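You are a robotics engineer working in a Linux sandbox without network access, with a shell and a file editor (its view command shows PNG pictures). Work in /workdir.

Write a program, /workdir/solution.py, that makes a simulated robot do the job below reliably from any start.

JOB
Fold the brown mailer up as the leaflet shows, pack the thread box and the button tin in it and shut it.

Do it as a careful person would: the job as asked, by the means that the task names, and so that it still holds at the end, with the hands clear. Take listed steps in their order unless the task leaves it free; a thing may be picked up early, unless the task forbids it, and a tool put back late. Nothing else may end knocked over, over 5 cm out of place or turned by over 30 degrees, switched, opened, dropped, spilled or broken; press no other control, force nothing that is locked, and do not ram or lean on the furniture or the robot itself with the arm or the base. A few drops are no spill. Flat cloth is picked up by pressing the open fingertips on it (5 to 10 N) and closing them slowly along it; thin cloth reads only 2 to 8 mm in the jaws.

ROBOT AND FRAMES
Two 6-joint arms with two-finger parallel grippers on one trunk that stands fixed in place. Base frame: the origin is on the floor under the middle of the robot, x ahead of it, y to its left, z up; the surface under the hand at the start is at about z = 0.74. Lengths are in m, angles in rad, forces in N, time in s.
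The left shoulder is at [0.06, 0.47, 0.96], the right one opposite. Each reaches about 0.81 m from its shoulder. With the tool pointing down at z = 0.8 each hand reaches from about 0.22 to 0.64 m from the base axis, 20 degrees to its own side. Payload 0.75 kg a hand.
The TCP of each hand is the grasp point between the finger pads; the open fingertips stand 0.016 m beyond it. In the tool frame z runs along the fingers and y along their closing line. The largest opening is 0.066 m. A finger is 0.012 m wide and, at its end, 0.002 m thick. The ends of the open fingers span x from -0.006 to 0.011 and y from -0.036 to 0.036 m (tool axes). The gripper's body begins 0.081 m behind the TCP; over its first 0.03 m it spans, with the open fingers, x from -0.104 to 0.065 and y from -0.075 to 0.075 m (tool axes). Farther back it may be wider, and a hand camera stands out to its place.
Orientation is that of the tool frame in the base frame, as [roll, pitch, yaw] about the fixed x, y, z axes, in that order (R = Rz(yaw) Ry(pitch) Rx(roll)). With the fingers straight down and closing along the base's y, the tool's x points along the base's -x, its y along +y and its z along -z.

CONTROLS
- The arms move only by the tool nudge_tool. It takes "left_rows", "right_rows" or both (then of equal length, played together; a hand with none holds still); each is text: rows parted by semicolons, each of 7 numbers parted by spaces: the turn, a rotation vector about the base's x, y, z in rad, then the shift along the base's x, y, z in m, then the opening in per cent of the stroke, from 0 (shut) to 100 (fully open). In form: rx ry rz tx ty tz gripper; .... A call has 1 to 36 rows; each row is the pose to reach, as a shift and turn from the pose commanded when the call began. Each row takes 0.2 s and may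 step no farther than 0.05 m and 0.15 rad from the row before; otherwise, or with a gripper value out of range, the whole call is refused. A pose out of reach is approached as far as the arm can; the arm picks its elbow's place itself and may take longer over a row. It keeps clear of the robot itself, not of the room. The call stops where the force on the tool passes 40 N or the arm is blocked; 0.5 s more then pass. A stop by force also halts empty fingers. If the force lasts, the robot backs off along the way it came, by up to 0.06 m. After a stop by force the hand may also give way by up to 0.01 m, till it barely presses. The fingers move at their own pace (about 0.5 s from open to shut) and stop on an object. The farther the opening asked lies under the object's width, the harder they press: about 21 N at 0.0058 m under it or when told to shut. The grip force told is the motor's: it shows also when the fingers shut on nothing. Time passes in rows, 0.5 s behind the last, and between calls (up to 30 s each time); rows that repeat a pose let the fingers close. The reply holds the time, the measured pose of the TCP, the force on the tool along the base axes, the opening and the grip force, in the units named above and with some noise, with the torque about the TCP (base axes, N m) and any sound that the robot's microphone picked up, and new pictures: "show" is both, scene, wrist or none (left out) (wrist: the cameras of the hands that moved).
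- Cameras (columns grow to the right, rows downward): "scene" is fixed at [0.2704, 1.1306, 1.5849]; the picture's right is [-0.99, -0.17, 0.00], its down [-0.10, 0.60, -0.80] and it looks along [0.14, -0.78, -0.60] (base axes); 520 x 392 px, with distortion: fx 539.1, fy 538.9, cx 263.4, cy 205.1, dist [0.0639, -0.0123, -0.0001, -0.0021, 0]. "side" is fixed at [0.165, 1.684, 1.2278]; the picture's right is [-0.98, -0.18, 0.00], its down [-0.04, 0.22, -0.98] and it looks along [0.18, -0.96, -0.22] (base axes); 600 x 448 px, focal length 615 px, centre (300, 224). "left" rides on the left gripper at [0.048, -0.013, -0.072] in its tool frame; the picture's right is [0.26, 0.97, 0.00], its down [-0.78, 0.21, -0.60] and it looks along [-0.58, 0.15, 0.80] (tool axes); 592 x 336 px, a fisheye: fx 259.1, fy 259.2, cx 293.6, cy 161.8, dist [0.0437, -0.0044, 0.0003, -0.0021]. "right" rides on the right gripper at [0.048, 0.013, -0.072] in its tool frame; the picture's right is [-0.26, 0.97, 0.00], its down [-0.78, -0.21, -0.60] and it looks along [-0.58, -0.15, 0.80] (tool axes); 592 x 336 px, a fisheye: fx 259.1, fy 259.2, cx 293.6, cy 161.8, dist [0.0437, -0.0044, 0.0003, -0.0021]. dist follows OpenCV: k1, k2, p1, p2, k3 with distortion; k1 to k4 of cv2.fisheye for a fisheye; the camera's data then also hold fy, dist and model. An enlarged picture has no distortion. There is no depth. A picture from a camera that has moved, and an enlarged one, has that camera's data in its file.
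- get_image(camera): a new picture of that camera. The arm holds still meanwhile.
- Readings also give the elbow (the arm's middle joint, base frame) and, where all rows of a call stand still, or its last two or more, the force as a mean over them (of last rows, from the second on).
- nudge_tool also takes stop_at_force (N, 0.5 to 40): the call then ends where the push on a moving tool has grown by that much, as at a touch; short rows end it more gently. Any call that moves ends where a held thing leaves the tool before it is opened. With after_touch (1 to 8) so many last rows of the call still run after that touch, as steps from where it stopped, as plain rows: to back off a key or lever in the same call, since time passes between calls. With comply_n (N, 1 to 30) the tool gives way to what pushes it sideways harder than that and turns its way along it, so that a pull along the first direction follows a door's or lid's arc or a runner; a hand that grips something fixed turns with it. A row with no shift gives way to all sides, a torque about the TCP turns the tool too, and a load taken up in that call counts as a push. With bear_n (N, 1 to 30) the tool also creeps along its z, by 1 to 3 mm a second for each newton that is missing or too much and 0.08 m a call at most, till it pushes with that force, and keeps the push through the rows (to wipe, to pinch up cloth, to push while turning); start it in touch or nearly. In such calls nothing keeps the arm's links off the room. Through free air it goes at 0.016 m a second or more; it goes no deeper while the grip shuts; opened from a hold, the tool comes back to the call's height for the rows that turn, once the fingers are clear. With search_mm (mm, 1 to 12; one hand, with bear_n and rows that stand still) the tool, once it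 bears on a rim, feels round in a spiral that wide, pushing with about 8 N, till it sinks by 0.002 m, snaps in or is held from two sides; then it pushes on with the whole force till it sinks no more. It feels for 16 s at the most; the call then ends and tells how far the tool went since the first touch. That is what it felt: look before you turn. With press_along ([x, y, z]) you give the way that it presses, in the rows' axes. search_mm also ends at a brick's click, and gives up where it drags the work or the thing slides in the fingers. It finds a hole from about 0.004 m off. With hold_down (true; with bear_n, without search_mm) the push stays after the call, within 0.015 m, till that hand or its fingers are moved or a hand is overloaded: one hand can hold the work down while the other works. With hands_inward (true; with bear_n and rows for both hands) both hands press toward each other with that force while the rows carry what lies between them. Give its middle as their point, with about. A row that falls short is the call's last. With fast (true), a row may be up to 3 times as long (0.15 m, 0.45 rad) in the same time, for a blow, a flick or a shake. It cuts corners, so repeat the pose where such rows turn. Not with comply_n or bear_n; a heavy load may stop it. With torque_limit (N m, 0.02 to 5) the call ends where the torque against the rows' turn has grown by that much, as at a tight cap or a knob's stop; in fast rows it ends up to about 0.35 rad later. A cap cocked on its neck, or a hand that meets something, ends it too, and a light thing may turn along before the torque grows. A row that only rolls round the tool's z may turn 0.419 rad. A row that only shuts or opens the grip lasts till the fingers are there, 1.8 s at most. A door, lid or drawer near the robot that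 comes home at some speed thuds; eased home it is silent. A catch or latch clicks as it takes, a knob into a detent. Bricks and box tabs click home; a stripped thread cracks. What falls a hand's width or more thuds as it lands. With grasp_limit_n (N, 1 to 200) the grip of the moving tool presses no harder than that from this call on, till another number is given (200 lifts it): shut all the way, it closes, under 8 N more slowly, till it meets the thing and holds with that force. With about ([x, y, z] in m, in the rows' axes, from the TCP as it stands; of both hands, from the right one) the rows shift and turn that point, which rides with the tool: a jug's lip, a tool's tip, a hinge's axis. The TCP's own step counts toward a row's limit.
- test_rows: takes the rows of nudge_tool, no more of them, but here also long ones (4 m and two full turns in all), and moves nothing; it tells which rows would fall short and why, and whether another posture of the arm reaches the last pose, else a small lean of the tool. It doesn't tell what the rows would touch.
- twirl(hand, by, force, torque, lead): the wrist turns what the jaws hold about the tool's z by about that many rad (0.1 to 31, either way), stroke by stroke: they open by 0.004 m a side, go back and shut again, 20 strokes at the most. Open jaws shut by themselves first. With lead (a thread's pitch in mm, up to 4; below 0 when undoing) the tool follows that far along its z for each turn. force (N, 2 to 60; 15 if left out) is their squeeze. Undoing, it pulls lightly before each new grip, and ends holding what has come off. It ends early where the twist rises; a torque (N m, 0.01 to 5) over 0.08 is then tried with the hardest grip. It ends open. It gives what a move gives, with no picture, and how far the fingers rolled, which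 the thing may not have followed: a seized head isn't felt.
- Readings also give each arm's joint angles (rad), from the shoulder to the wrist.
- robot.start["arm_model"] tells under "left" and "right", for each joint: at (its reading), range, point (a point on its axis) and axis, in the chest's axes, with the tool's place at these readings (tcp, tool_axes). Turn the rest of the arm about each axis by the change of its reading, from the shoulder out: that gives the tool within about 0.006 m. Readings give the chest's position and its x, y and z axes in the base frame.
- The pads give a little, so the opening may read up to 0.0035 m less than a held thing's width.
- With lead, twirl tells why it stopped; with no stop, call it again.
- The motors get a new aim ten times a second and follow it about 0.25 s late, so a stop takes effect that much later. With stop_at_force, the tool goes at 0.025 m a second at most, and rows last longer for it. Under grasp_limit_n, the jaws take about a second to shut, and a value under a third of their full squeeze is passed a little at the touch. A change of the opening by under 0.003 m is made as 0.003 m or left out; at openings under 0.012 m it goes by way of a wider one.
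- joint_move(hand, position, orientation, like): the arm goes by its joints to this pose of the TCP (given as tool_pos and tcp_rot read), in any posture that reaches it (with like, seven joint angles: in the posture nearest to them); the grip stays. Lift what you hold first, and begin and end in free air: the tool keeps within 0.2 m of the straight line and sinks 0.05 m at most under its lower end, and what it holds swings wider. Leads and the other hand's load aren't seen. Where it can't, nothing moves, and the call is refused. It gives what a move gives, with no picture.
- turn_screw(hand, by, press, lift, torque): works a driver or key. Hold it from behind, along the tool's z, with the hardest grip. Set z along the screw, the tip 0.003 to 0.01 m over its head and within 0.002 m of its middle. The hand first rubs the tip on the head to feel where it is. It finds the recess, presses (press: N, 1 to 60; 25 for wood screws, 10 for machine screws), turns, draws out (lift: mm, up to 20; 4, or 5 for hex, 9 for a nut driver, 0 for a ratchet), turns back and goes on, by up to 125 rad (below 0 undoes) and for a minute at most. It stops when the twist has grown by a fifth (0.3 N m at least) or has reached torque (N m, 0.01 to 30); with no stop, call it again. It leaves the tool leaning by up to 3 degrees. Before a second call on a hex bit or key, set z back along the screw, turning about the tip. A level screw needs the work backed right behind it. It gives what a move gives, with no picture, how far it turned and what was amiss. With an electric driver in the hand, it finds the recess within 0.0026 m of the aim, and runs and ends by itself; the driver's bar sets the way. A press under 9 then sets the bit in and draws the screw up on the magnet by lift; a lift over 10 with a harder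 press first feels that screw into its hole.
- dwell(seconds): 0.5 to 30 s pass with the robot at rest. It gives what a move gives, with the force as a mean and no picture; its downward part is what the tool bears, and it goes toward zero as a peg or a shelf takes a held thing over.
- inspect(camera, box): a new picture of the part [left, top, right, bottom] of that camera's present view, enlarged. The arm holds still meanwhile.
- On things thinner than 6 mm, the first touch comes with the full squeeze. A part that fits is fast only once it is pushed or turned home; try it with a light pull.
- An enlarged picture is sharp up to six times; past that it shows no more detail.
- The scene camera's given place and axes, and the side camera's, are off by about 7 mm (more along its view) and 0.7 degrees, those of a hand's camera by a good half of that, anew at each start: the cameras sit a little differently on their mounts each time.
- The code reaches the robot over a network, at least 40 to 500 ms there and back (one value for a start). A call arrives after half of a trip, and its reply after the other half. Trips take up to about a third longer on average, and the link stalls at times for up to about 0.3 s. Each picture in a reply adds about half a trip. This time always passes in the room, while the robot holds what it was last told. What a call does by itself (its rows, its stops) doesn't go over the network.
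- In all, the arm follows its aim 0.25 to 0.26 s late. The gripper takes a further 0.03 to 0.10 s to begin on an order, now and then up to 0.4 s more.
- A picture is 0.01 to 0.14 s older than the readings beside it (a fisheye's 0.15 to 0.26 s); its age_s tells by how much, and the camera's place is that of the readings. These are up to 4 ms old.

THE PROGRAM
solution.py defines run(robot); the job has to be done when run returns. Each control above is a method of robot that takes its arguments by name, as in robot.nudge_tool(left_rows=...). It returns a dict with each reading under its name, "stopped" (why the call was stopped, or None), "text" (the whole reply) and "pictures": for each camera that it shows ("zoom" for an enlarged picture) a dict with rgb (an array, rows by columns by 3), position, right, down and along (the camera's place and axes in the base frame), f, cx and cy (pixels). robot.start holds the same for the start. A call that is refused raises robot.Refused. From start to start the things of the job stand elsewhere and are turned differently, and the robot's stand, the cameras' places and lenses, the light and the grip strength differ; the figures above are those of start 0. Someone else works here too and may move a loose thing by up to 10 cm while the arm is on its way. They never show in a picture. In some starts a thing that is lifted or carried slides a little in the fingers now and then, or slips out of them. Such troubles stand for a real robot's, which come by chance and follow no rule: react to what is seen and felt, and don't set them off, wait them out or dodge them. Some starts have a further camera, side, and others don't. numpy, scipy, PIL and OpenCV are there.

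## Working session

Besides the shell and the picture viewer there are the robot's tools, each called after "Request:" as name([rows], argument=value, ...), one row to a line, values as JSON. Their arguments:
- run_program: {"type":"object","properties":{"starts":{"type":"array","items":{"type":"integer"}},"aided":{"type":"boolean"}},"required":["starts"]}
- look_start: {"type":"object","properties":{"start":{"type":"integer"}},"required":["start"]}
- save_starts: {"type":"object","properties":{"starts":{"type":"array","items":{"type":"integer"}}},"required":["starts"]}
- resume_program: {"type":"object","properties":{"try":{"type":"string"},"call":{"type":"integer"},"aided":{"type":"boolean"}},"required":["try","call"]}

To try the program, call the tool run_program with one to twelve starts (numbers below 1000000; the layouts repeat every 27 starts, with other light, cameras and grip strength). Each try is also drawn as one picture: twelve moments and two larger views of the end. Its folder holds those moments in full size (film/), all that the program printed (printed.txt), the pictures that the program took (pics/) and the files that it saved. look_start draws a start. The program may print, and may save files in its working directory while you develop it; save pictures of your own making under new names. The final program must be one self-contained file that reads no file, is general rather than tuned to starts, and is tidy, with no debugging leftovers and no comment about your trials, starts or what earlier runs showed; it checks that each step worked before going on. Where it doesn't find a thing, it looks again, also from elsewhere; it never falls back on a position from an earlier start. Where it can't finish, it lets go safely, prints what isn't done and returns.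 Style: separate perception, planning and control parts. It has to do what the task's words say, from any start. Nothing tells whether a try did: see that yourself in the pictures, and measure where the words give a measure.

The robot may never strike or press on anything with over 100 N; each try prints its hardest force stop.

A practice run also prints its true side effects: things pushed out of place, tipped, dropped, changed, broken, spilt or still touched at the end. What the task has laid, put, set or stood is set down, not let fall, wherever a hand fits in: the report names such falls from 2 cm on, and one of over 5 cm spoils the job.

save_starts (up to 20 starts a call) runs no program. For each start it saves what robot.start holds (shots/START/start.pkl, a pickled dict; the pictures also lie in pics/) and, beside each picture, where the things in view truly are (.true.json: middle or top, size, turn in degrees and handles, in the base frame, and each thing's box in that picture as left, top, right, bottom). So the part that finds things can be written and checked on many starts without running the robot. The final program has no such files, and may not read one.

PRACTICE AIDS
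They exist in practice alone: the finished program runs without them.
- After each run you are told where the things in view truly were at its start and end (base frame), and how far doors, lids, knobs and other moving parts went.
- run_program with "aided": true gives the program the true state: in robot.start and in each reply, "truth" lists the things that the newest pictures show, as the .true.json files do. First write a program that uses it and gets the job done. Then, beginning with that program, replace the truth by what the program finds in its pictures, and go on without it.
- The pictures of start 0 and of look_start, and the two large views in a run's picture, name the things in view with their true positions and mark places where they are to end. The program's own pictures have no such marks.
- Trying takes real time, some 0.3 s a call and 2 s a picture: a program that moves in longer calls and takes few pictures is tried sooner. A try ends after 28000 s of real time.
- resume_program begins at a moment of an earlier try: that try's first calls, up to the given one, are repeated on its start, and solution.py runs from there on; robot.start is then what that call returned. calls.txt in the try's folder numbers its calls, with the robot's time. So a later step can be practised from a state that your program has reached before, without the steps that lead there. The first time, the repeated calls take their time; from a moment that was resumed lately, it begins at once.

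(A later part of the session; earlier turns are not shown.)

```bash
cd /workdir && sed -n 1681,2148p solution.py
```

```text
        hand.load, self.last_grasp = apply(inverse(grasp) @ good.frame, good.rims), grasp
        arms.move(hand, shifted(grasp, 0.05 * UP))

    def put_back(self, hand):
        """Set the held good down where it was picked up."""
        self.travel(hand, shifted(self.last_grasp, 0.05 * UP))
        self.arms.move(hand, self.last_grasp, speed=0.04)
        hand.load = NO_LOAD
        self.arms.set_grip(hand, OPENING)
        self.arms.move(hand, shifted(self.last_grasp, 0.06 * UP))

    def put_in(self, hand, good):
        """Set the held good down on the mailer's floor, right of its middle."""
        arms = self.arms

        def over(rise, u=0):
            return self.mailer.tool((u, -22, 8.5 + rise), (-17, -3), 180)

        def check_grip():
            if not len(hand.load):
                raise Failure(f"the {good.name} slipped from the fingers")

        check_grip()
        self.travel(hand, over(90, -22))
        check_grip()
        for rise, speed in ((70, 0.1), (10, 0.07)):
            arms.move(hand, over(rise), speed=speed)
            arms.settle(hand)
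            check_grip()
        arms.move(hand, over(-2), speed=0.02)
        arms.set_grip(hand, good.size[1] + 6 * MM)
        hand.load, good.frame = NO_LOAD, self.mailer.frame @ pose(position=(0, -22 * MM, CARD / 2))
        arms.move(hand, over(65))

    def push_left(self, hand):
        """Make room for the second good: the opening fingers slide the first one to the left."""
        def spot(v, z, roll):
            return self.mailer.tool((0, v, z), (-17, -roll), 180)

        self.travel(hand, spot(-52, 72, 0), 0)
        self.arms.move(hand, spot(-52, 9, 0))
        self.follow(hand, [(spot(-17, 9, 4), 66)], speed=0.025, grasp_limit_n=FULL_GRIP)
        self.follow(hand, [(spot(-22, 15, 4), 55), (spot(-22, 85, 6), 55)])

    # Lid

    def fold_wing(self, hand):
        """Sweep a wing round with one finger, then squeeze it toward the lid with both. Too far out the finger slips
        off, and too near the crease it only bends the lid; so it goes in stages that make up for the arm's give."""
        side, lid = SIDES[hand.side], self.mailer.moved_with("lid", {"back": 90}, self.mailer.angles)
        scale = np.clip(self.wing_scale[hand.side], 0.7, 1.2)
        self.wing_scale[hand.side] = 0.88 * scale  # for another try

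        def fingers(*way):
            return [(lid.tool((51.5 - ahead, side * (76.8 + outward), 113), (0, 60 * side), -90 * side,
                              -side * width / 2), width) for ahead, outward, width in way]

        self.travel(hand, *fingers((-20, 85, 50))[0])
        self.follow(hand, fingers((-19, 38 * scale, 50)))
        self.arms.settle(hand)
        self.follow(hand, fingers((0, 38 * scale, 50)), speed=0.04, grasp_limit_n=FULL_GRIP)
        for k, (ahead, outward) in enumerate(((21, 34), (31, 26), (38, 15), (40, 3), (39, -8), (36, -18))):
            hand.push = -1.5 * lid.frame[:3, :3] @ unit(np.array([outward, side * ahead, 0]))
            self.follow(hand, fingers((ahead * scale, outward * scale, 40 * scale + 12)), speed=0.04)
            if k and (hand.goal - hand.tip)[:3, 3] @ unit(hand.push) > 10 * MM:
                self.wing_scale[hand.side] = 1.12 * scale
                raise Failure(f"the {hand.side} wing does not give way")
            hand.correct(np.zeros(3))
        hand.push, gap = np.zeros(3), 20 * min(scale, 1)
        self.follow(hand, fingers((27.5, -25, 33), (gap - 3.5, -30.5, gap)), speed=0.025)
        self.arms.wait(8)
        self.follow(hand, fingers((31, -18, 38), (38, -4, 48), (39, 17, 50), (51, 55, 50)), speed=0.06)
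        self.mailer.angles[f"{hand.side} wing"] = 87

    def fold_tuck(self, hand):
        """Pinch the tuck flap from the side and turn it about its crease."""
        arms, mailer = self.arms, self.mailer

        def grasp(angle):
            tuck = mailer.moved_with("tuck", {"back": 90}, {**mailer.angles, "tuck": angle})
            return tuck.tool((51.5, -55, 189), (0, -88), -90)

        now = mailer.angles["tuck"]
        self.pinch(hand, FULL_GRIP, grasp(now))
        arms.move(hand, *map(grasp, np.linspace(now, 110, 6)[1:]), speed=0.06)
        arms.wait(4)
        arms.move(hand, grasp(85), grasp(65), speed=0.08)
        mailer.angles["tuck"] = 61
        arms.set_grip(hand, 0.03)
        arms.move(hand, drawn_back(hand.goal, 0.065))

    def shut_lid(self, hand):
        """Take lid and tuck flap across their corner, lead the flap in behind the front wall and press the lid down."""
        mailer = self.mailer

        def on_tuck(lid, tuck, width, rise=0):
            return mailer.tool(corner_spots(lid, tuck, 32)[0] + rise * UP, (15, 10), -90, -width / 2), width

        def on_both(lid, tuck):
            front, rear = corner_spots(lid, tuck)
            return mailer.tool((front + rear) / 2, (90 - lid - tuck / 2, 0), -90), np.linalg.norm(front - rear)

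        self.travel(hand, *on_tuck(0, 60, 66, 30))
        self.arms.settle(hand)
        self.follow(hand, [on_tuck(0, 65, 66), on_tuck(6, 90, 60), on_tuck(14, 104, 48), on_both(22, 114)], speed=0.035)
        self.follow(hand, [on_both(35, 120), on_both(50, 120), on_both(60, 120), on_both(68, 118)], speed=0.035)
        self.follow(hand, [on_lid(mailer, 72, 28, 50), on_lid(mailer, 80, 15)], speed=0.03)
        self.press_lid(hand)

    def press_lid(self, hand):
        """Press the lid down with one finger, and hold it till its crease sets."""
        self.arms.move(hand, on_lid(self.mailer, 92, 5)[0], speed=0.03)
        self.arms.press(hand, 6, 1)
        self.arms.wait(8)
        hand.push = np.zeros(3)
        self.arms.move(hand, shifted(hand.goal, 0.06 * UP), speed=0.04)
        self.mailer.angles.update(dict.fromkeys(("lid", "tuck", "left wing", "right wing"), 90))


# ---------------------------------------------------------------- the job

# `changed` names the creases and goods to look at after `act`, `place` numbers one of the
# work places, and `needs` holds the earlier steps that are checked again before another try.
Step = namedtuple("Step", "purpose act changed done place holder hold_kind needs", defaults=(None, None, None, ()))


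def linked(*steps):
    """The steps, with the last one depending on the others."""
    return [*steps[:-1], steps[-1]._replace(needs=steps[:-1])]


class Job:
    """Decides what to do next from what it sees, and checks each step."""

    def __init__(self, robot):
        self.arms = Arms(robot)
        self.mailer = Mailer(None)
        self.skills = Skills(self.arms, self.mailer)
        self.goods = [Good("thread box", (80, 46, 18), "red", False), Good("button tin", (53, 53, 17), "blue", True)]
        self.places, self.table_edge = None, None
        self.holder, self.hold_kind = None, None

    # Looking

    def survey(self):
        """Find the blank, and calibrate arms and cameras on it."""
        arms, mailer = self.arms, self.mailer
        for side, hand in arms.hands.items():
            found = find_mount(Picture(arms.robot.start["pictures"][side]), hand.mount)
            if found is not None:
                hand.seen_mount, hand.mount_weight = found
            hand.mount = hand.seen_mount
            arms.anchor(hand)
        arms.play({hand: hand.swing([hand.joints_for(rest_pose(hand))]) for hand in arms.hands.values()})
        for _ in range(3):
            before = arms.look_over_scene()
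            pictures = [before] + [arms.look(hand) for hand in arms.hands.values()]
            mailer.frame = search_blank(pictures, (0.35, 0.1), 0.25, np.radians(np.arange(-60, 61, 4)))
            views = {hand: self.view_blank(hand) for hand in arms.hands.values()}
            if min(map(len, views.values())) >= 3 and not blank_has_moved(before, arms.look_over_scene(), mailer):
                mailer.frame = calibrate(views, mailer.frame)
                self.table_edge = find_table_edge([arms.look(hand) for hand in arms.hands.values()])
                self.places = work_places(self.table_edge, mailer.frame[2, 3])
                return
        raise Failure("the flat mailer is not to be seen")

    def view_blank(self, hand):
        """A hand's views of the blank from several postures."""
        views, frame = [], self.mailer.frame
        for tip in survey_poses(hand, frame):
            with suppress(Failure):
                self.skills.travel(hand, tip)
            picture = self.arms.look(hand)
            yaws = rotvec(frame[:3, :3])[2] + np.radians(np.arange(-9, 10, 3))
            fit = fit_blank(picture, search_blank([picture], frame[:2, 3], 0.05, yaws))
            if fit is not None:
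                views.append((hand.joints.copy(), *fit))
        self.skills.park(hand)
        return views

    def observe(self, *changed):
        """Measure the mailer's place, and the named creases and goods, with the free hands' cameras.
        While in doubt, look again from elsewhere."""
        if all(hand is self.holder or len(hand.load) for hand in self.arms.hands.values()):
            self.release()
        hands = [hand for hand in self.arms.hands.values() if hand is not self.holder and not len(hand.load)]
        pictures = []
        for enough, *tips in zip((GOOD_FIT, GOOD_FIT, LEAST_FIT), *(watch_poses(hand, self.mailer) for hand in hands)):
            for hand, tip in zip(hands, tips):
                self.skills.travel(hand, tip, 66)
            pictures += [self.arms.look(hand).cut_off(self.table_edge) for hand in hands]
            if self.measure(pictures, changed, enough):
                break
        else:
            raise Failure("the mailer is not to be made out")
        for good in self.goods:
            if good.name in changed:
                self.note(good, pictures)

    def measure(self, pictures, changed, enough):
        seen, fit = track(pictures, self.mailer, changed)
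        if fit > enough:
            self.mailer.frame, self.mailer.angles, self.mailer.fixed = seen.frame, seen.angles, seen.fixed
        return fit > enough

    def note(self, good, pictures):
        """Note where the pictures show a good; returns the share of its outline that they show."""
        frame, share = max((locate(picture, good, self.table_edge) for picture in pictures), key=lambda fit: fit[1])
        good.frame = frame if share > 0.3 else None
        return share

    def sees(self, good):
        return self.note(good, [self.arms.look(self.arms.right)]) > 0.6

    def find(self, good):
        """Look for a good where it was last seen or where the scene camera shows it, then all over the table."""
        guesses = good.frame, locate(self.arms.look_over_scene(), good, self.table_edge)[0]
        for spot in [frame[:3, 3] for frame in guesses if frame is not None] + search_spots(self.mailer):
            for _ in range(2):
                self.skills.travel(self.arms.right, look_down_pose(self.arms.right, spot), 66)
                if self.sees(good) or self.is_packed(good):
                    return
                if good.frame is None:
                    break
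                spot = good.frame[:3, 3]
        raise Failure(f"the {good.name} is not to be found")

    def place_in_mailer(self, good):
        return np.full(3, np.inf) if good.frame is None else apply(inverse(self.mailer.frame), good.frame[:3, 3]) / MM

    def is_packed(self, good):
        return (np.abs(self.place_in_mailer(good)[:2]) < (36, 66)).all()

    # Holding and placing the mailer

    def release(self):
        if self.holder is not None:
            hand, self.holder = self.holder, None
            self.skills.let_go(hand)

    def take_hold(self, hand, kind):
        self.release()
        getattr(self.skills, f"hold_{kind}")(hand)
        self.holder, self.hold_kind = hand, kind

    def hold(self, hand, kind, place=None):
        """Take hold of the mailer, slide it to the place if one is given, and check it."""
        if (self.holder, self.hold_kind) != (hand, kind):
            self.free_hands()
            self.take_hold(hand, kind)
        if place is not None:
            self.skills.slide(hand, place)
        expected = self.mailer.frame
        self.observe()
        if not lies_at(self.mailer, expected, 0.014, 8):
            self.free_hands()

    def free_hands(self):
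        if self.holder is not None:
            self.release()
            self.observe()

    def bring(self, place, hand):
        """Move the mailer to a place, with this hand if it can."""
        if self.mailer.angles["front"] < 60:
            self.free_hands()
            self.skills.drag(place)
            self.observe()
        else:
            hands = [hand for hand in (hand, self.arms.other(hand)) if not len(hand.load)]
            self.hold(*choose_slide(hands, self.mailer, place), place)

    def prepare(self, place, holder, kind, exactly=False):
        """Have the mailer lie at a place, held by that hand in that way."""
        if exactly and not lies_at(self.mailer, place, 0.008, 3):
            self.bring(place, holder or self.arms.left)
        for _ in range(6):
            held = (self.holder, self.hold_kind) == (holder, kind)
            if not lies_at(self.mailer, place, 0.02, 8) or (kind == "front" and not held):
                self.bring(place, holder or self.arms.left)
            elif holder is None:
                return self.free_hands()
            elif not held:
                self.hold(holder, kind)
            else:
                return
        raise Failure("the mailer does not stay in its place")

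    def withdraw(self):
        """Draw both hands back, the one that holds the mailer last."""
        hands, self.holder = sorted(self.arms.hands.values(), key=lambda hand: hand is self.holder), None
        for hand in hands:
            self.skills.withdraw(hand)

    def recover(self, changed):
        """After a try that went wrong, draw both hands back and see how things stand."""
        self.withdraw()
        try:
            self.observe(*changed, "front", "back")
        except Failure:
            self.observe(*changed, *CREASES)

    # Steps

    def lift_back(self):
        self.skills.slip_under_lid(self.arms.left)
        self.take_hold(self.arms.right, "floor")
        self.skills.lift_back(self.arms.left)

    def raise_side(self, hand):
        if self.mailer.angles[f"{hand.side} wing"] > 3.5 and "back" in self.mailer.fixed:
            self.skills.lay_wing_back(hand)
        self.skills.raise_side(hand)

    def roll_side(self, hand):
        """Roll a side in till its tab clicks. It can only do so while the back wall stands upright."""
        arms, skills, other = self.arms, self.skills, self.arms.other(hand)
        if self.mailer.angles["back"] < 86:
            skills.nudge_back(hand)
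            self.observe("back")
            if self.mailer.angles["back"] < 83:
                self.hold(other, "ear")
        clicks, panels = arms.clicks, [f"{hand.side} {panel}" for panel in ("outer", "top", "inner")]
        (skills.catch_side if self.mailer.is_rolled(hand.side) else skills.push_side_over)(hand)
        self.mailer.angles.update(zip(panels, (52, 45, 66)))  # where the side springs back to unless it holds
        clamp = [partial(skills.squeeze_side, hand), partial(skills.stroke_side, hand), partial(arms.wait, 2)]
        again = [partial(skills.loosen_side, hand), *clamp]
        by_ear = [self.release, partial(self.take_hold, other, "ear")]
        try:
            for move in clamp + ([] if self.holder and self.hold_kind == "ear" else by_ear) + 2 * again:
                move()
                if arms.clicks > clicks:
                    skills.let_go(hand)
                    return skills.press_side(hand)
        finally:
            if arms.clicks == clicks:
                skills.loosen_side(hand, leave=True)

    def fetch(self, good):
        """Pick a good up; if the mailer stands too near it, the other hand takes that aside meanwhile."""
        hand = self.arms.right
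        if max(grasp_ease(hand, self.mailer, grasp) for grasp in grasps_of(good)) < 0.08:
            self.hold(self.arms.left, "front", self.places[1])
        self.skills.travel(hand, shifted(choose_grasp(hand, good, self.mailer), 0.08 * UP), 66)
        if not self.sees(good):
            self.find(good)
        self.skills.pick_up(hand, good)
        if self.holder is not None:
            self.skills.travel(hand, shifted(hand.goal, [0, -0.1, 0.03]))
            self.skills.slide(self.holder, self.places[2])

    def pack(self, good):
        hand = self.arms.right
        if not len(hand.load):
            self.find(good)
            if self.is_packed(good):
                return
            self.fetch(good)
        self.observe()
        self.skills.put_in(hand, good)

    def fold_wing(self, hand):
        self.skills.fold_wing(hand)
        self.release()  # only the other hand's camera sees this wing

    def shut_lid(self):
        self.skills.park(self.arms.right)
        self.skills.shut_lid(self.arms.left)

    def press_lid(self):
        hand = self.arms.left
        self.skills.travel(hand, shifted(on_lid(self.mailer, self.mailer.angles["lid"], 5)[0], 0.02 * UP), 66)
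        self.skills.press_lid(hand)

    def steps(self):
        """The job in the leaflet's order."""
        left, right, skills, (box, tin) = self.arms.left, self.arms.right, self.skills, self.goods

        def stands(name, least):
            return self.mailer.angles[name] > least

        def fold(purpose, act, changed, least, *setting):
            return Step(purpose, act, changed, partial(stands, changed[0], least), *setting)

        def ears(hand, holder):
            return [fold(f"fold the {hand.side} {end} ear in", partial(skills.fold_ear, hand, end),
                         [f"{hand.side} {end} ear", "back"], 55, 1, holder, "front") for end in ("back", "front")]

        def side(hand, holder, place):
            outer = f"{hand.side} outer"
            return linked(fold(f"raise the {hand.side} side", partial(self.raise_side, hand), [outer],
                               30, place, holder, "front"),
                          Step(f"roll the {hand.side} side in", partial(self.roll_side, hand), [outer],
                               lambda: outer in self.mailer.fixed, 2, holder, "front"))

        def pack(good):
            return Step(f"pack the {good.name}", partial(self.pack, good), [good.name], lambda: self.is_packed(good), 2)

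        def flap(name, act, least, holder):  # the flaps of a lid that is half way down have gone in
            return Step(f"fold the {name} in", act, [name], lambda: stands(name, least) or stands("lid", 35),
                        2, holder, "side")

        *flaps, shut = linked(flap("left wing", partial(self.fold_wing, left), 82, right),
                              flap("tuck", partial(skills.fold_tuck, right), 45, left),
                              flap("right wing", partial(self.fold_wing, right), 82, left),
                              fold("shut the lid", self.shut_lid, ["lid", "tuck"], 66, 2))
        return [
            *linked(fold("prise the front wall up", partial(skills.prise_front, left), ["front"], 10, 0, right, "flat"),
                    fold("fold the front wall", partial(skills.fold_front, left), ["front"], 66, 0, right, "flat")),
            *linked(fold("lift the back wall", self.lift_back, ["back", "left wing"], 28, 1, right, "front"),
                    fold("fold the back wall", partial(skills.fold_back, left), ["back", "lid"], 72, 1, right, "flat")),
            *ears(left, right),
            *ears(right, left),
            *side(right, left, 1),
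            *side(left, right, 2),
            *linked(pack(box), Step(f"make room for the {tin.name}", partial(skills.push_left, right), [box.name],
                                    lambda: 33 < self.place_in_mailer(box)[1] < 66, 2)),
            pack(tin),
            *flaps,
            *linked(shut, Step("press the lid home", self.press_lid, ["lid", "tuck"],
                               lambda: stands("lid", 84) and stands("tuck", 74))),  # a flap left outside stands off
        ]

    def carry_out(self, step):
        """Try a step till it is seen to be done."""
        trouble = "it did not hold"
        for attempt in range(4):
            if step.done():
                return
            try:
                for earlier in step.needs if attempt else ():
                    self.carry_out(earlier)
                if step.place is not None:
                    self.prepare(self.places[step.place], step.holder, step.hold_kind, attempt > 0)
                step.act()
                self.observe(*step.changed)
            except Failure as failure:
                trouble = failure
            else:
                if step.done():
                    return
            self.recover([name for each in (step, *step.needs) for name in each.changed])
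        if not step.done():
            raise Failure(trouble)

    def clear_hands(self):
        """Set down what is carried, let go and get the hands clear."""
        self.withdraw()
        for hand in self.arms.hands.values():
            with suppress(Failure):
                if len(hand.load):
                    self.skills.put_back(hand)
                self.skills.park(hand)


def run(robot):
    job = Job(robot)
    steps = job.steps()
    try:
        job.survey()
        job.observe()
        while steps:
            job.carry_out(steps[0])
            steps.pop(0)
        print("The mailer is folded, packed and shut.")
    except Exception as trouble:  # whatever went wrong, the hands have to let go
        print(f"Stopped: {trouble}. Not done: {'; '.join(step.purpose for step in steps)}.")
    job.clear_hands()
```

Request:
run_program(starts=[810,812,814,816,818,820,822,824,826,828,830,832])

```text
start 810: the program ran to its end; ended at 1083 s after 507 calls; force stops 0; side effects: none; picture: runs/089_start810/film.png
truly, at the start (base frame, m): brown mailer middle [0.354, 0.161, 0.741], turned -71.0 degrees; thread box middle [0.363, -0.202, 0.753], turned 123.0 degrees; brown mailer inside top [0.357, 0.162, 0.743], turned -71.0 degrees; button tin middle [0.431, -0.151, 0.752], turned 137.0 degrees; brown mailer back wall middle [0.43, 0.187, 0.741], turned to -0.0 degrees (shut 90.0, open 0.0); brown mailer front wall middle [0.277, 0.135, 0.741], turned to 0.0 degrees (shut 90.0, open 0.0); brown mailer left back ear middle [0.394, 0.288, 0.741], turned to 0.0 degrees (shut 90.0, open 0.0); brown mailer right back ear middle [0.463, 0.085, 0.741], turned to 0.0 degrees (shut 90.0, open 0.0); brown mailer left outer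 wall middle [0.316, 0.273, 0.741], turned to -0.0 degrees (shut 90.0, open 0.0); brown mailer right outer wall middle [0.391, 0.049, 0.741], turned to -0.0 degrees (shut 90.0, open 0.0); brown mailer lid middle [0.506, 0.213, 0.741], turned to -0.0 degrees (shut 90.0, open 0.0); brown mailer left wall top middle [0.305, 0.304, 0.741], turned to -0.0 degrees (shut 90.0, open 0.0); brown mailer left front ear middle [0.244, 0.237, 0.741], turned to -0.0 degrees (shut 90.0, open 0.0); brown mailer right front ear middle [0.313, 0.034, 0.741], turned to -0.0 degrees (shut 90.0, open 0.0); brown mailer right wall top middle [0.402, 0.018, 0.741], turned to -0.0 degrees (shut 90.0, open 0.0); brown mailer left lid wing middle [0.474, 0.306, 0.741], turned to 0.0 degrees (shut 90.0, open 0.0)
truly, at the end (base frame, m): brown mailer middle [0.348, 0.092, 0.741], turned -91.0 degrees; thread box middle [0.355, 0.139, 0.752], turned 170.0 degrees; brown mailer inside top [0.352, 0.092, 0.743], turned -91.0 degrees; button tin middle [0.353, 0.066, 0.751], turned 129.0 degrees; brown mailer left wall top middle [0.35, 0.177, 0.801], turned to 83.2 degrees (shut 90.0, open 0.0); brown mailer left outer wall middle [0.35, 0.18, 0.771], turned to 89.6 degrees (shut 90.0, open 0.0); brown mailer left lid wing middle [0.351, 0.169, 0.777], turned to 89.0 degrees (shut 90.0, open 0.0); brown mailer left inner wall middle [0.35, 0.173, 0.773], turned to 96.0 degrees (shut 90.0, open 0.0); brown mailer left front ear middle [0.32, 0.177, 0.77], turned to 89.4 degrees (shut 90.0, open 0.0); brown mailer left back ear middle [0.378, 0.176, 0.769], turned to 89.5 degrees (shut 90.0, open 0.0); goods tray middle [0.395, -0.178, 0.746], turned 127.0 degrees; brown mailer lid middle [0.349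, 0.092, 0.798], turned to 91.4 degrees (shut 90.0, open 0.0); brown mailer front wall middle [0.296, 0.093, 0.771], turned to 89.1 degrees (shut 90.0, open 0.0); brown mailer tuck flap middle [0.299, 0.092, 0.77], turned to 88.2 degrees (shut 90.0, open 0.0); brown mailer back wall middle [0.399, 0.091, 0.771], turned to 91.3 degrees (shut 90.0, open 0.0); brown mailer right wall top middle [0.347, 0.007, 0.8], turned to 91.7 degrees (shut 90.0, open 0.0)
truly, parts that move: brown mailer back wall turns from 90 (shut) to 0 (open) degrees: -0 at the start, -0 to 150.8 on the way, 91.3 at the end; brown mailer front wall turns from 90 (shut) to 0 (open) degrees: 0 at the start, 0 to 145.5 on the way, 89.1 at the end; brown mailer left back ear turns from 90 (shut) to 0 (open) degrees: 0 at the start, -37.8 to 156.6 on the way, 89.5 at the end; brown mailer right back ear turns from 90 (shut) to 0 (open) degrees: 0 at the start, -37.8 to 154.7 on the way, 89.5 at the end; brown mailer left outer wall turns from 90 (shut) to 0 (open) degrees: -0 at the start, -0 to 90.5 on the way, 89.6 at the end; brown mailer right outer wall turns from 90 (shut) to 0 (open) degrees: -0 at the start, -0 to 90.4 on the way, 89.5 at the end; brown mailer lid turns from 90 (shut) to 0 (open) degrees: -0 at the start, -2 to 91.4 on the way, 91.4 at the end; brown mailer left wall top turns from 90 (shut) to 0 (open) degrees: -0 at the start, -0 to 98.2 on the way, 83.2 at the end
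The mailer is folded, packed and shut.

start 812: the program ran to its end; ended at 1284 s after 561 calls; force stops 0; side effects: none; picture: runs/089_start812/film.png
truly, at the start (base frame, m): brown mailer middle [0.368, 0.034, 0.741], turned -104.0 degrees; thread box middle [0.501, -0.337, 0.753], turned -111.0 degrees; brown mailer inside top [0.372, 0.033, 0.743], turned -104.0 degrees; button tin middle [0.419, -0.312, 0.752], turned -97.0 degrees; brown mailer front wall middle [0.29, 0.053, 0.741], turned to 0.0 degrees (shut 90.0, open 0.0); brown mailer left outer wall middle [0.396, 0.149, 0.741], turned to -0.0 degrees (shut 90.0, open 0.0); brown mailer left front ear middle [0.316, 0.157, 0.741], turned to -0.0 degrees (shut 90.0, open 0.0); brown mailer back wall middle [0.447, 0.015, 0.741], turned to -0.0 degrees (shut 90.0, open 0.0); brown mailer left wall top middle [0.404, 0.181, 0.741], turned to -0.0 degrees (shut 90.0, open 0.0); brown mailer right front ear middle [0.265, -0.051, 0.741], turned to -0.0 degrees (shut 90.0, open 0.0); brown mailer right outer wall middle [0.34, -0.081, 0.741], turned to -0.0 degrees (shut 90.0, open 0.0); brown mailer left back ear middle [0.471, 0.12, 0.741], turned to 0.0 degrees (shut 90.0, open 0.0); brown mailer right back ear middle [0.42, -0.089, 0.741], turned to 0.0 degrees (shut 90.0, open 0.0); brown mailer left inner wall middle [0.411, 0.212, 0.741], turned to -0.0 degrees (shut 90.0, open 0.0); brown mailer right wall top middle [0.332, -0.112, 0.741], turned to -0.0 degrees (shut 90.0, open 0.0); brown mailer lid middle [0.524, -0.004, 0.741], turned to -0.0 degrees (shut 90.0, open 0.0)
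truly, at the end (base frame, m): brown mailer middle [0.345, 0.098, 0.741], turned -91.0 degrees; thread box middle [0.352, 0.143, 0.752], turned 171.0 degrees; brown mailer inside top [0.349, 0.098, 0.743], turned -91.0 degrees; button tin middle [0.348, 0.075, 0.751], turned -161.0 degrees; brown mailer left wall top middle [0.346, 0.184, 0.801], turned to 88.9 degrees (shut 90.0, open 0.0); brown mailer left outer wall middle [0.346, 0.187, 0.771], turned to 89.5 degrees (shut 90.0, open 0.0); brown mailer left lid wing middle [0.347, 0.176, 0.777], turned to 89.0 degrees (shut 90.0, open 0.0); brown mailer left inner wall middle [0.346, 0.18, 0.772], turned to 90.4 degrees (shut 90.0, open 0.0); brown mailer left front ear middle [0.316, 0.184, 0.77], turned to 89.4 degrees (shut 90.0, open 0.0); brown mailer left back ear middle [0.374, 0.183, 0.769], turned to 89.5 degrees (shut 90.0, open 0.0); goods tray middle [0.468, -0.326, 0.746], turned -108.0 degrees; brown mailer lid middle [0.345, 0.098, 0.798], turned to 91.4 degrees (shut 90.0, open 0.0); brown mailer back wall middle [0.395, 0.098, 0.771], turned to 91.3 degrees (shut 90.0, open 0.0); brown mailer front wall middle [0.293, 0.099, 0.771], turned to 89.1 degrees (shut 90.0, open 0.0); brown mailer tuck flap middle [0.296, 0.099, 0.77], turned to 88.2 degrees (shut 90.0, open 0.0); brown mailer right wall top middle [0.344, 0.013, 0.801], turned to 89.7 degrees (shut 90.0, open 0.0)
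truly, parts that move: brown mailer front wall turns from 90 (shut) to 0 (open) degrees: 0 at the start, 0 to 145.3 on the way, 89.1 at the end; brown mailer left outer wall turns from 90 (shut) to 0 (open) degrees: -0 at the start, -0 to 90.5 on the way, 89.5 at the end; brown mailer left front ear turns from 90 (shut) to 0 (open) degrees: -0 at the start, -19.7 to 166.7 on the way, 89.4 at the end; brown mailer back wall turns from 90 (shut) to 0 (open) degrees: -0 at the start, -0 to 151.8 on the way, 91.3 at the end; brown mailer left wall top turns from 90 (shut) to 0 (open) degrees: -0 at the start, -0.4 to 98.2 on the way, 88.9 at the end; brown mailer right front ear turns from 90 (shut) to 0 (open) degrees: -0 at the start, -19.7 to 149.9 on the way, 89.4 at the end; brown mailer right outer wall turns from 90 (shut) to 0 (open) degrees: -0 at the start, -0 to 90.4 on the way, 89.5 at the end; brown mailer left back ear turns from 90 (shut) to 0 (open) degrees: 0 at the start, -41.8 to 157.8 on the way, 89.5 at the end
The mailer is folded, packed and shut.

start 814: the program ran to its end; ended at 1080 s after 538 calls; force stops 0; side effects: none; picture: runs/089_start814/film.png
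truly, at the start (base frame, m): brown mailer middle [0.24, 0.123, 0.741], turned -111.0 degrees; thread box middle [0.361, -0.181, 0.753], turned -95.0 degrees; brown mailer inside top [0.244, 0.122, 0.743], turned -111.0 degrees; button tin middle [0.276, -0.179, 0.752], turned -81.0 degrees; goods tray middle [0.321, -0.18, 0.746], turned -91.0 degrees; brown mailer left back ear middle [0.352, 0.196, 0.741], turned to 0.0 degrees (shut 90.0, open 0.0); brown mailer back wall middle [0.316, 0.095, 0.741], turned to -0.0 degrees (shut 90.0, open 0.0); brown mailer left outer wall middle [0.281, 0.234, 0.741], turned to -0.0 degrees (shut 90.0, open 0.0); brown mailer right lid wing middle [0.356, -0.025, 0.741], turned to 0.0 degrees (shut 90.0, open 0.0); brown mailer left wall top middle [0.293, 0.264, 0.741], turned to -0.0 degrees (shut 90.0, open 0.0); brown mailer left lid wing middle [0.425, 0.159, 0.741], turned to 0.0 degrees (shut 90.0, open 0.0); brown mailer lid middle [0.39, 0.067, 0.741], turned to -0.0 degrees (shut 90.0, open 0.0); brown mailer right back ear middle [0.277, -0.005, 0.741], turned to 0.0 degrees (shut 90.0, open 0.0); brown mailer left inner wall middle [0.304, 0.294, 0.741], turned to -0.0 degrees (shut 90.0, open 0.0); brown mailer left front ear middle [0.203, 0.252, 0.741], turned to -0.0 degrees (shut 90.0, open 0.0); brown mailer front wall middle [0.164, 0.151, 0.741], turned to 0.0 degrees (shut 90.0, open 0.0)
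truly, at the end (base frame, m): brown mailer middle [0.347, 0.096, 0.741], turned -92.0 degrees; thread box middle [0.353, 0.142, 0.752], turned 169.0 degrees; brown mailer inside top [0.351, 0.096, 0.743], turned -92.0 degrees; button tin middle [0.349, 0.076, 0.751], turned -82.0 degrees; brown mailer left wall top middle [0.349, 0.181, 0.8], turned to 94.0 degrees (shut 90.0, open 0.0); brown mailer left outer wall middle [0.349, 0.184, 0.771], turned to 89.6 degrees (shut 90.0, open 0.0); brown mailer left lid wing middle [0.35, 0.173, 0.777], turned to 89.0 degrees (shut 90.0, open 0.0); brown mailer left inner wall middle [0.349, 0.177, 0.771], turned to 85.3 degrees (shut 90.0, open 0.0); brown mailer left front ear middle [0.32, 0.182, 0.77], turned to 89.4 degrees (shut 90.0, open 0.0); brown mailer left back ear middle [0.378, 0.18, 0.769], turned to 89.5 degrees (shut 90.0, open 0.0); goods tray middle [0.321, -0.18, 0.746], turned -91.0 degrees; brown mailer lid middle [0.347, 0.096, 0.798], turned to 91.4 degrees (shut 90.0, open 0.0); brown mailer front wall middle [0.295, 0.097, 0.771], turned to 89.1 degrees (shut 90.0, open 0.0); brown mailer tuck flap middle [0.298, 0.097, 0.77], turned to 88.2 degrees (shut 90.0, open 0.0); brown mailer back wall middle [0.398, 0.094, 0.771], turned to 91.3 degrees (shut 90.0, open 0.0); yellow t-shirt middle [0.583, -0.451, 0.772], its own corners (two of the hem, then the upper outer ends) [[0.504, -0.455, 0.741], [0.576, -0.447, 0.741], [0.632, -0.549, 0.741], [0.528, -0.374, 0.741]], the middle of its top edge [0.667, -0.473, 0.745], 21% lying open
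truly, parts that move: brown mailer left back ear turns from 90 (shut) to 0 (open) degrees: 0 at the start, -38.8 to 159.5 on the way, 89.5 at the end; brown mailer back wall turns from 90 (shut) to 0 (open) degrees: -0 at the start, -0 to 151.1 on the way, 91.3 at the end; brown mailer left outer wall turns from 90 (shut) to 0 (open) degrees: -0 at the start, -0 to 90.5 on the way, 89.6 at the end; brown mailer right lid wing turns from 90 (shut) to 0 (open) degrees: 0 at the start, -6.8 to 148.7 on the way, 89 at the end; brown mailer left wall top turns from 90 (shut) to 0 (open) degrees: -0 at the start, -0 to 98 on the way, 94 at the end; brown mailer left lid wing turns from 90 (shut) to 0 (open) degrees: 0 at the start, -0.2 to 146.9 on the way, 89 at the end; brown mailer lid turns from 90 (shut) to 0 (open) degrees: -0 at the start, -2.3 to 91.4 on the way, 91.4 at the end; brown mailer right back ear turns from 90 (shut) to 0 (open) degrees: 0 at the start, -38.8 to 155.1 on the way, 89.5 at the end
The mailer is folded, packed and shut.

start 816: the program ran to its end; ended at 915 s after 487 calls; force stops 0; side effects: none; picture: runs/089_start816/film.png
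truly, at the start (base frame, m): brown mailer middle [0.298, 0.063, 0.741], turned -105.0 degrees; thread box middle [0.328, -0.286, 0.753], turned 20.0 degrees; brown mailer inside top [0.302, 0.062, 0.743], turned -105.0 degrees; button tin middle [0.363, -0.364, 0.752], turned 34.0 degrees; goods tray middle [0.344, -0.323, 0.746], turned 24.0 degrees; brown mailer back wall middle [0.377, 0.042, 0.741], turned to -0.0 degrees (shut 90.0, open 0.0); brown mailer right back ear middle [0.347, -0.062, 0.741], turned to 0.0 degrees (shut 90.0, open 0.0); brown mailer lid middle [0.453, 0.021, 0.741], turned to -0.0 degrees (shut 90.0, open 0.0); brown mailer right outer wall middle [0.267, -0.051, 0.741], turned to -0.0 degrees (shut 90.0, open 0.0); brown mailer right lid wing middle [0.428, -0.074, 0.741], turned to 0.0 degrees (shut 90.0, open 0.0); brown mailer left back ear middle [0.403, 0.146, 0.741], turned to 0.0 degrees (shut 90.0, open 0.0); brown mailer right wall top middle [0.259, -0.083, 0.741], turned to -0.0 degrees (shut 90.0, open 0.0); brown mailer front wall middle [0.22, 0.084, 0.741], turned to 0.0 degrees (shut 90.0, open 0.0); brown mailer left outer wall middle [0.329, 0.177, 0.741], turned to -0.0 degrees (shut 90.0, open 0.0); brown mailer left lid wing middle [0.479, 0.116, 0.741], turned to 0.0 degrees (shut 90.0, open 0.0); brown mailer right front ear middle [0.193, -0.02, 0.741], turned to -0.0 degrees (shut 90.0, open 0.0)
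truly, at the end (base frame, m): brown mailer middle [0.345, 0.085, 0.741], turned -86.0 degrees; thread box middle [0.346, 0.132, 0.752], turned 179.0 degrees; brown mailer inside top [0.349, 0.085, 0.743], turned -86.0 degrees; button tin middle [0.351, 0.063, 0.751], turned -21.0 degrees; brown mailer left wall top middle [0.339, 0.17, 0.8], turned to 94.1 degrees (shut 90.0, open 0.0); goods tray middle [0.344, -0.323, 0.746], turned 24.0 degrees; brown mailer left outer wall middle [0.339, 0.173, 0.771], turned to 89.6 degrees (shut 90.0, open 0.0); brown mailer left lid wing middle [0.341, 0.162, 0.777], turned to 89.0 degrees (shut 90.0, open 0.0); brown mailer left back ear middle [0.368, 0.171, 0.769], turned to 89.5 degrees (shut 90.0, open 0.0); brown mailer left inner wall middle [0.34, 0.166, 0.771], turned to 85.2 degrees (shut 90.0, open 0.0); brown mailer left front ear middle [0.31, 0.167, 0.77], turned to 89.4 degrees (shut 90.0, open 0.0); brown mailer lid middle [0.346, 0.085, 0.798], turned to 91.4 degrees (shut 90.0, open 0.0); brown mailer back wall middle [0.396, 0.088, 0.771], turned to 91.3 degrees (shut 90.0, open 0.0); brown mailer tuck flap middle [0.297, 0.081, 0.77], turned to 88.2 degrees (shut 90.0, open 0.0); brown mailer front wall middle [0.294, 0.081, 0.771], turned to 89.1 degrees (shut 90.0, open 0.0); brown mailer right wall top middle [0.351, -0.001, 0.801], turned to 88.5 degrees (shut 90.0, open 0.0)
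truly, parts that move: brown mailer back wall turns from 90 (shut) to 0 (open) degrees: -0 at the start, -0 to 151 on the way, 91.3 at the end; brown mailer right back ear turns from 90 (shut) to 0 (open) degrees: 0 at the start, -38.7 to 157.9 on the way, 89.5 at the end; brown mailer lid turns from 90 (shut) to 0 (open) degrees: -0 at the start, -2.5 to 91.4 on the way, 91.4 at the end; brown mailer right outer wall turns from 90 (shut) to 0 (open) degrees: -0 at the start, -0.1 to 90.4 on the way, 89.5 at the end; brown mailer right lid wing turns from 90 (shut) to 0 (open) degrees: 0 at the start, -8.4 to 152 on the way, 90 at the end; brown mailer left back ear turns from 90 (shut) to 0 (open) degrees: 0 at the start, -38.7 to 154.1 on the way, 89.5 at the end; brown mailer right wall top turns from 90 (shut) to 0 (open) degrees: -0 at the start, -0.1 to 98.2 on the way, 88.5 at the end; brown mailer front wall turns from 90 (shut) to 0 (open) degrees: 0 at the start, 0 to 146.5 on the way, 89.1 at the end
The mailer is folded, packed and shut.

start 818: the program ran to its end; ended at 1000 s after 504 calls; force stops 0; side effects: none; picture: runs/089_start818/film.png
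truly, at the start (base frame, m): brown mailer middle [0.404, 0.17, 0.741], turned -85.0 degrees; thread box middle [0.561, -0.13, 0.753], turned -106.0 degrees; brown mailer inside top [0.408, 0.171, 0.743], turned -85.0 degrees; button tin middle [0.478, -0.113, 0.752], turned -92.0 degrees; brown mailer left outer wall middle [0.393, 0.288, 0.741], turned to -0.0 degrees (shut 90.0, open 0.0); brown mailer left wall top middle [0.39, 0.32, 0.741], turned to -0.0 degrees (shut 90.0, open 0.0); brown mailer left back ear middle [0.473, 0.285, 0.741], turned to 0.0 degrees (shut 90.0, open 0.0); brown mailer left front ear middle [0.315, 0.27, 0.741], turned to -0.0 degrees (shut 90.0, open 0.0); brown mailer left inner wall middle [0.387, 0.352, 0.741], turned to -0.0 degrees (shut 90.0, open 0.0); brown mailer back wall middle [0.485, 0.178, 0.741], turned to -0.0 degrees (shut 90.0, open 0.0); brown mailer front wall middle [0.324, 0.163, 0.741], turned to 0.0 degrees (shut 90.0, open 0.0); brown mailer left lid wing middle [0.555, 0.283, 0.741], turned to 0.0 degrees (shut 90.0, open 0.0); brown mailer lid middle [0.564, 0.185, 0.741], turned to -0.0 degrees (shut 90.0, open 0.0); brown mailer right outer wall middle [0.415, 0.053, 0.741], turned to -0.0 degrees (shut 90.0, open 0.0); brown mailer right back ear middle [0.493, 0.071, 0.741], turned to 0.0 degrees (shut 90.0, open 0.0); brown mailer right front ear middle [0.335, 0.056, 0.741], turned to -0.0 degrees (shut 90.0, open 0.0)
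truly, at the end (base frame, m): brown mailer middle [0.332, 0.088, 0.741], turned -89.0 degrees; thread box middle [0.335, 0.13, 0.752], turned 163.0 degrees; brown mailer inside top [0.336, 0.088, 0.743], turned -89.0 degrees; button tin middle [0.335, 0.065, 0.751], turned -152.0 degrees; brown mailer left wall top middle [0.331, 0.173, 0.8], turned to 93.5 degrees (shut 90.0, open 0.0); brown mailer left outer wall middle [0.33, 0.177, 0.771], turned to 89.5 degrees (shut 90.0, open 0.0); brown mailer left lid wing middle [0.332, 0.166, 0.777], turned to 89.0 degrees (shut 90.0, open 0.0); brown mailer left back ear middle [0.359, 0.174, 0.769], turned to 89.5 degrees (shut 90.0, open 0.0); brown mailer left inner wall middle [0.331, 0.17, 0.771], turned to 85.8 degrees (shut 90.0, open 0.0); brown mailer left front ear middle [0.301, 0.173, 0.77], turned to 89.4 degrees (shut 90.0, open 0.0); brown mailer lid middle [0.333, 0.088, 0.798], turned to 91.5 degrees (shut 90.0, open 0.0); brown mailer back wall middle [0.383, 0.089, 0.771], turned to 91.2 degrees (shut 90.0, open 0.0); brown mailer tuck flap middle [0.284, 0.087, 0.77], turned to 88.1 degrees (shut 90.0, open 0.0); brown mailer front wall middle [0.281, 0.087, 0.771], turned to 89.2 degrees (shut 90.0, open 0.0); goods tray middle [0.519, -0.12, 0.746], turned -103.0 degrees; brown mailer right wall top middle [0.334, 0.003, 0.801], turned to 89.2 degrees (shut 90.0, open 0.0)
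truly, parts that move: brown mailer left outer wall turns from 90 (shut) to 0 (open) degrees: -0 at the start, -0 to 90.4 on the way, 89.5 at the end; brown mailer left wall top turns from 90 (shut) to 0 (open) degrees: -0 at the start, -0 to 98.3 on the way, 93.5 at the end; brown mailer left back ear turns from 90 (shut) to 0 (open) degrees: 0 at the start, -33.6 to 155.8 on the way, 89.5 at the end; brown mailer left front ear turns from 90 (shut) to 0 (open) degrees: -0 at the start, -14.3 to 157.2 on the way, 89.4 at the end; brown mailer left inner wall turns from 90 (shut) to 0 (open) degrees: -0 at the start, -0 to 111.8 on the way, 85.8 at the end; brown mailer back wall turns from 90 (shut) to 0 (open) degrees: -0 at the start, -0 to 149.8 on the way, 91.2 at the end; brown mailer front wall turns from 90 (shut) to 0 (open) degrees: 0 at the start, 0 to 143.3 on the way, 89.2 at the end; brown mailer left lid wing turns from 90 (shut) to 0 (open) degrees: 0 at the start, 0 to 152.2 on the way, 89 at the end
The mailer is folded, packed and shut.

start 820: the program ran to its end; ended at 919 s after 496 calls; force stops 0; side effects: none; picture: runs/089_start820/film.png
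truly, at the start (base frame, m): brown mailer middle [0.298, 0.212, 0.741], turned -72.0 degrees; thread box middle [0.484, -0.131, 0.753], turned -102.0 degrees; brown mailer inside top [0.301, 0.214, 0.743], turned -72.0 degrees; button tin middle [0.4, -0.12, 0.752], turned -88.0 degrees; brown mailer lid middle [0.45, 0.263, 0.741], turned to -0.0 degrees (shut 90.0, open 0.0); brown mailer left lid wing middle [0.419, 0.356, 0.741], turned to 0.0 degrees (shut 90.0, open 0.0); brown mailer tuck flap middle [0.522, 0.287, 0.741], turned to -0.0 degrees (shut 90.0, open 0.0); brown mailer back wall middle [0.375, 0.238, 0.741], turned to -0.0 degrees (shut 90.0, open 0.0); brown mailer left back ear middle [0.339, 0.339, 0.741], turned to 0.0 degrees (shut 90.0, open 0.0); brown mailer right lid wing middle [0.481, 0.17, 0.741], turned to 0.0 degrees (shut 90.0, open 0.0); brown mailer right back ear middle [0.407, 0.135, 0.741], turned to 0.0 degrees (shut 90.0, open 0.0); brown mailer left outer wall middle [0.261, 0.324, 0.741], turned to -0.0 degrees (shut 90.0, open 0.0); brown mailer right inner wall middle [0.355, 0.039, 0.741], turned to -0.0 degrees (shut 90.0, open 0.0); brown mailer left wall top middle [0.25, 0.356, 0.741], turned to -0.0 degrees (shut 90.0, open 0.0); brown mailer right wall top middle [0.345, 0.069, 0.741], turned to -0.0 degrees (shut 90.0, open 0.0); brown mailer right front ear middle [0.256, 0.085, 0.741], turned to -0.0 degrees (shut 90.0, open 0.0)
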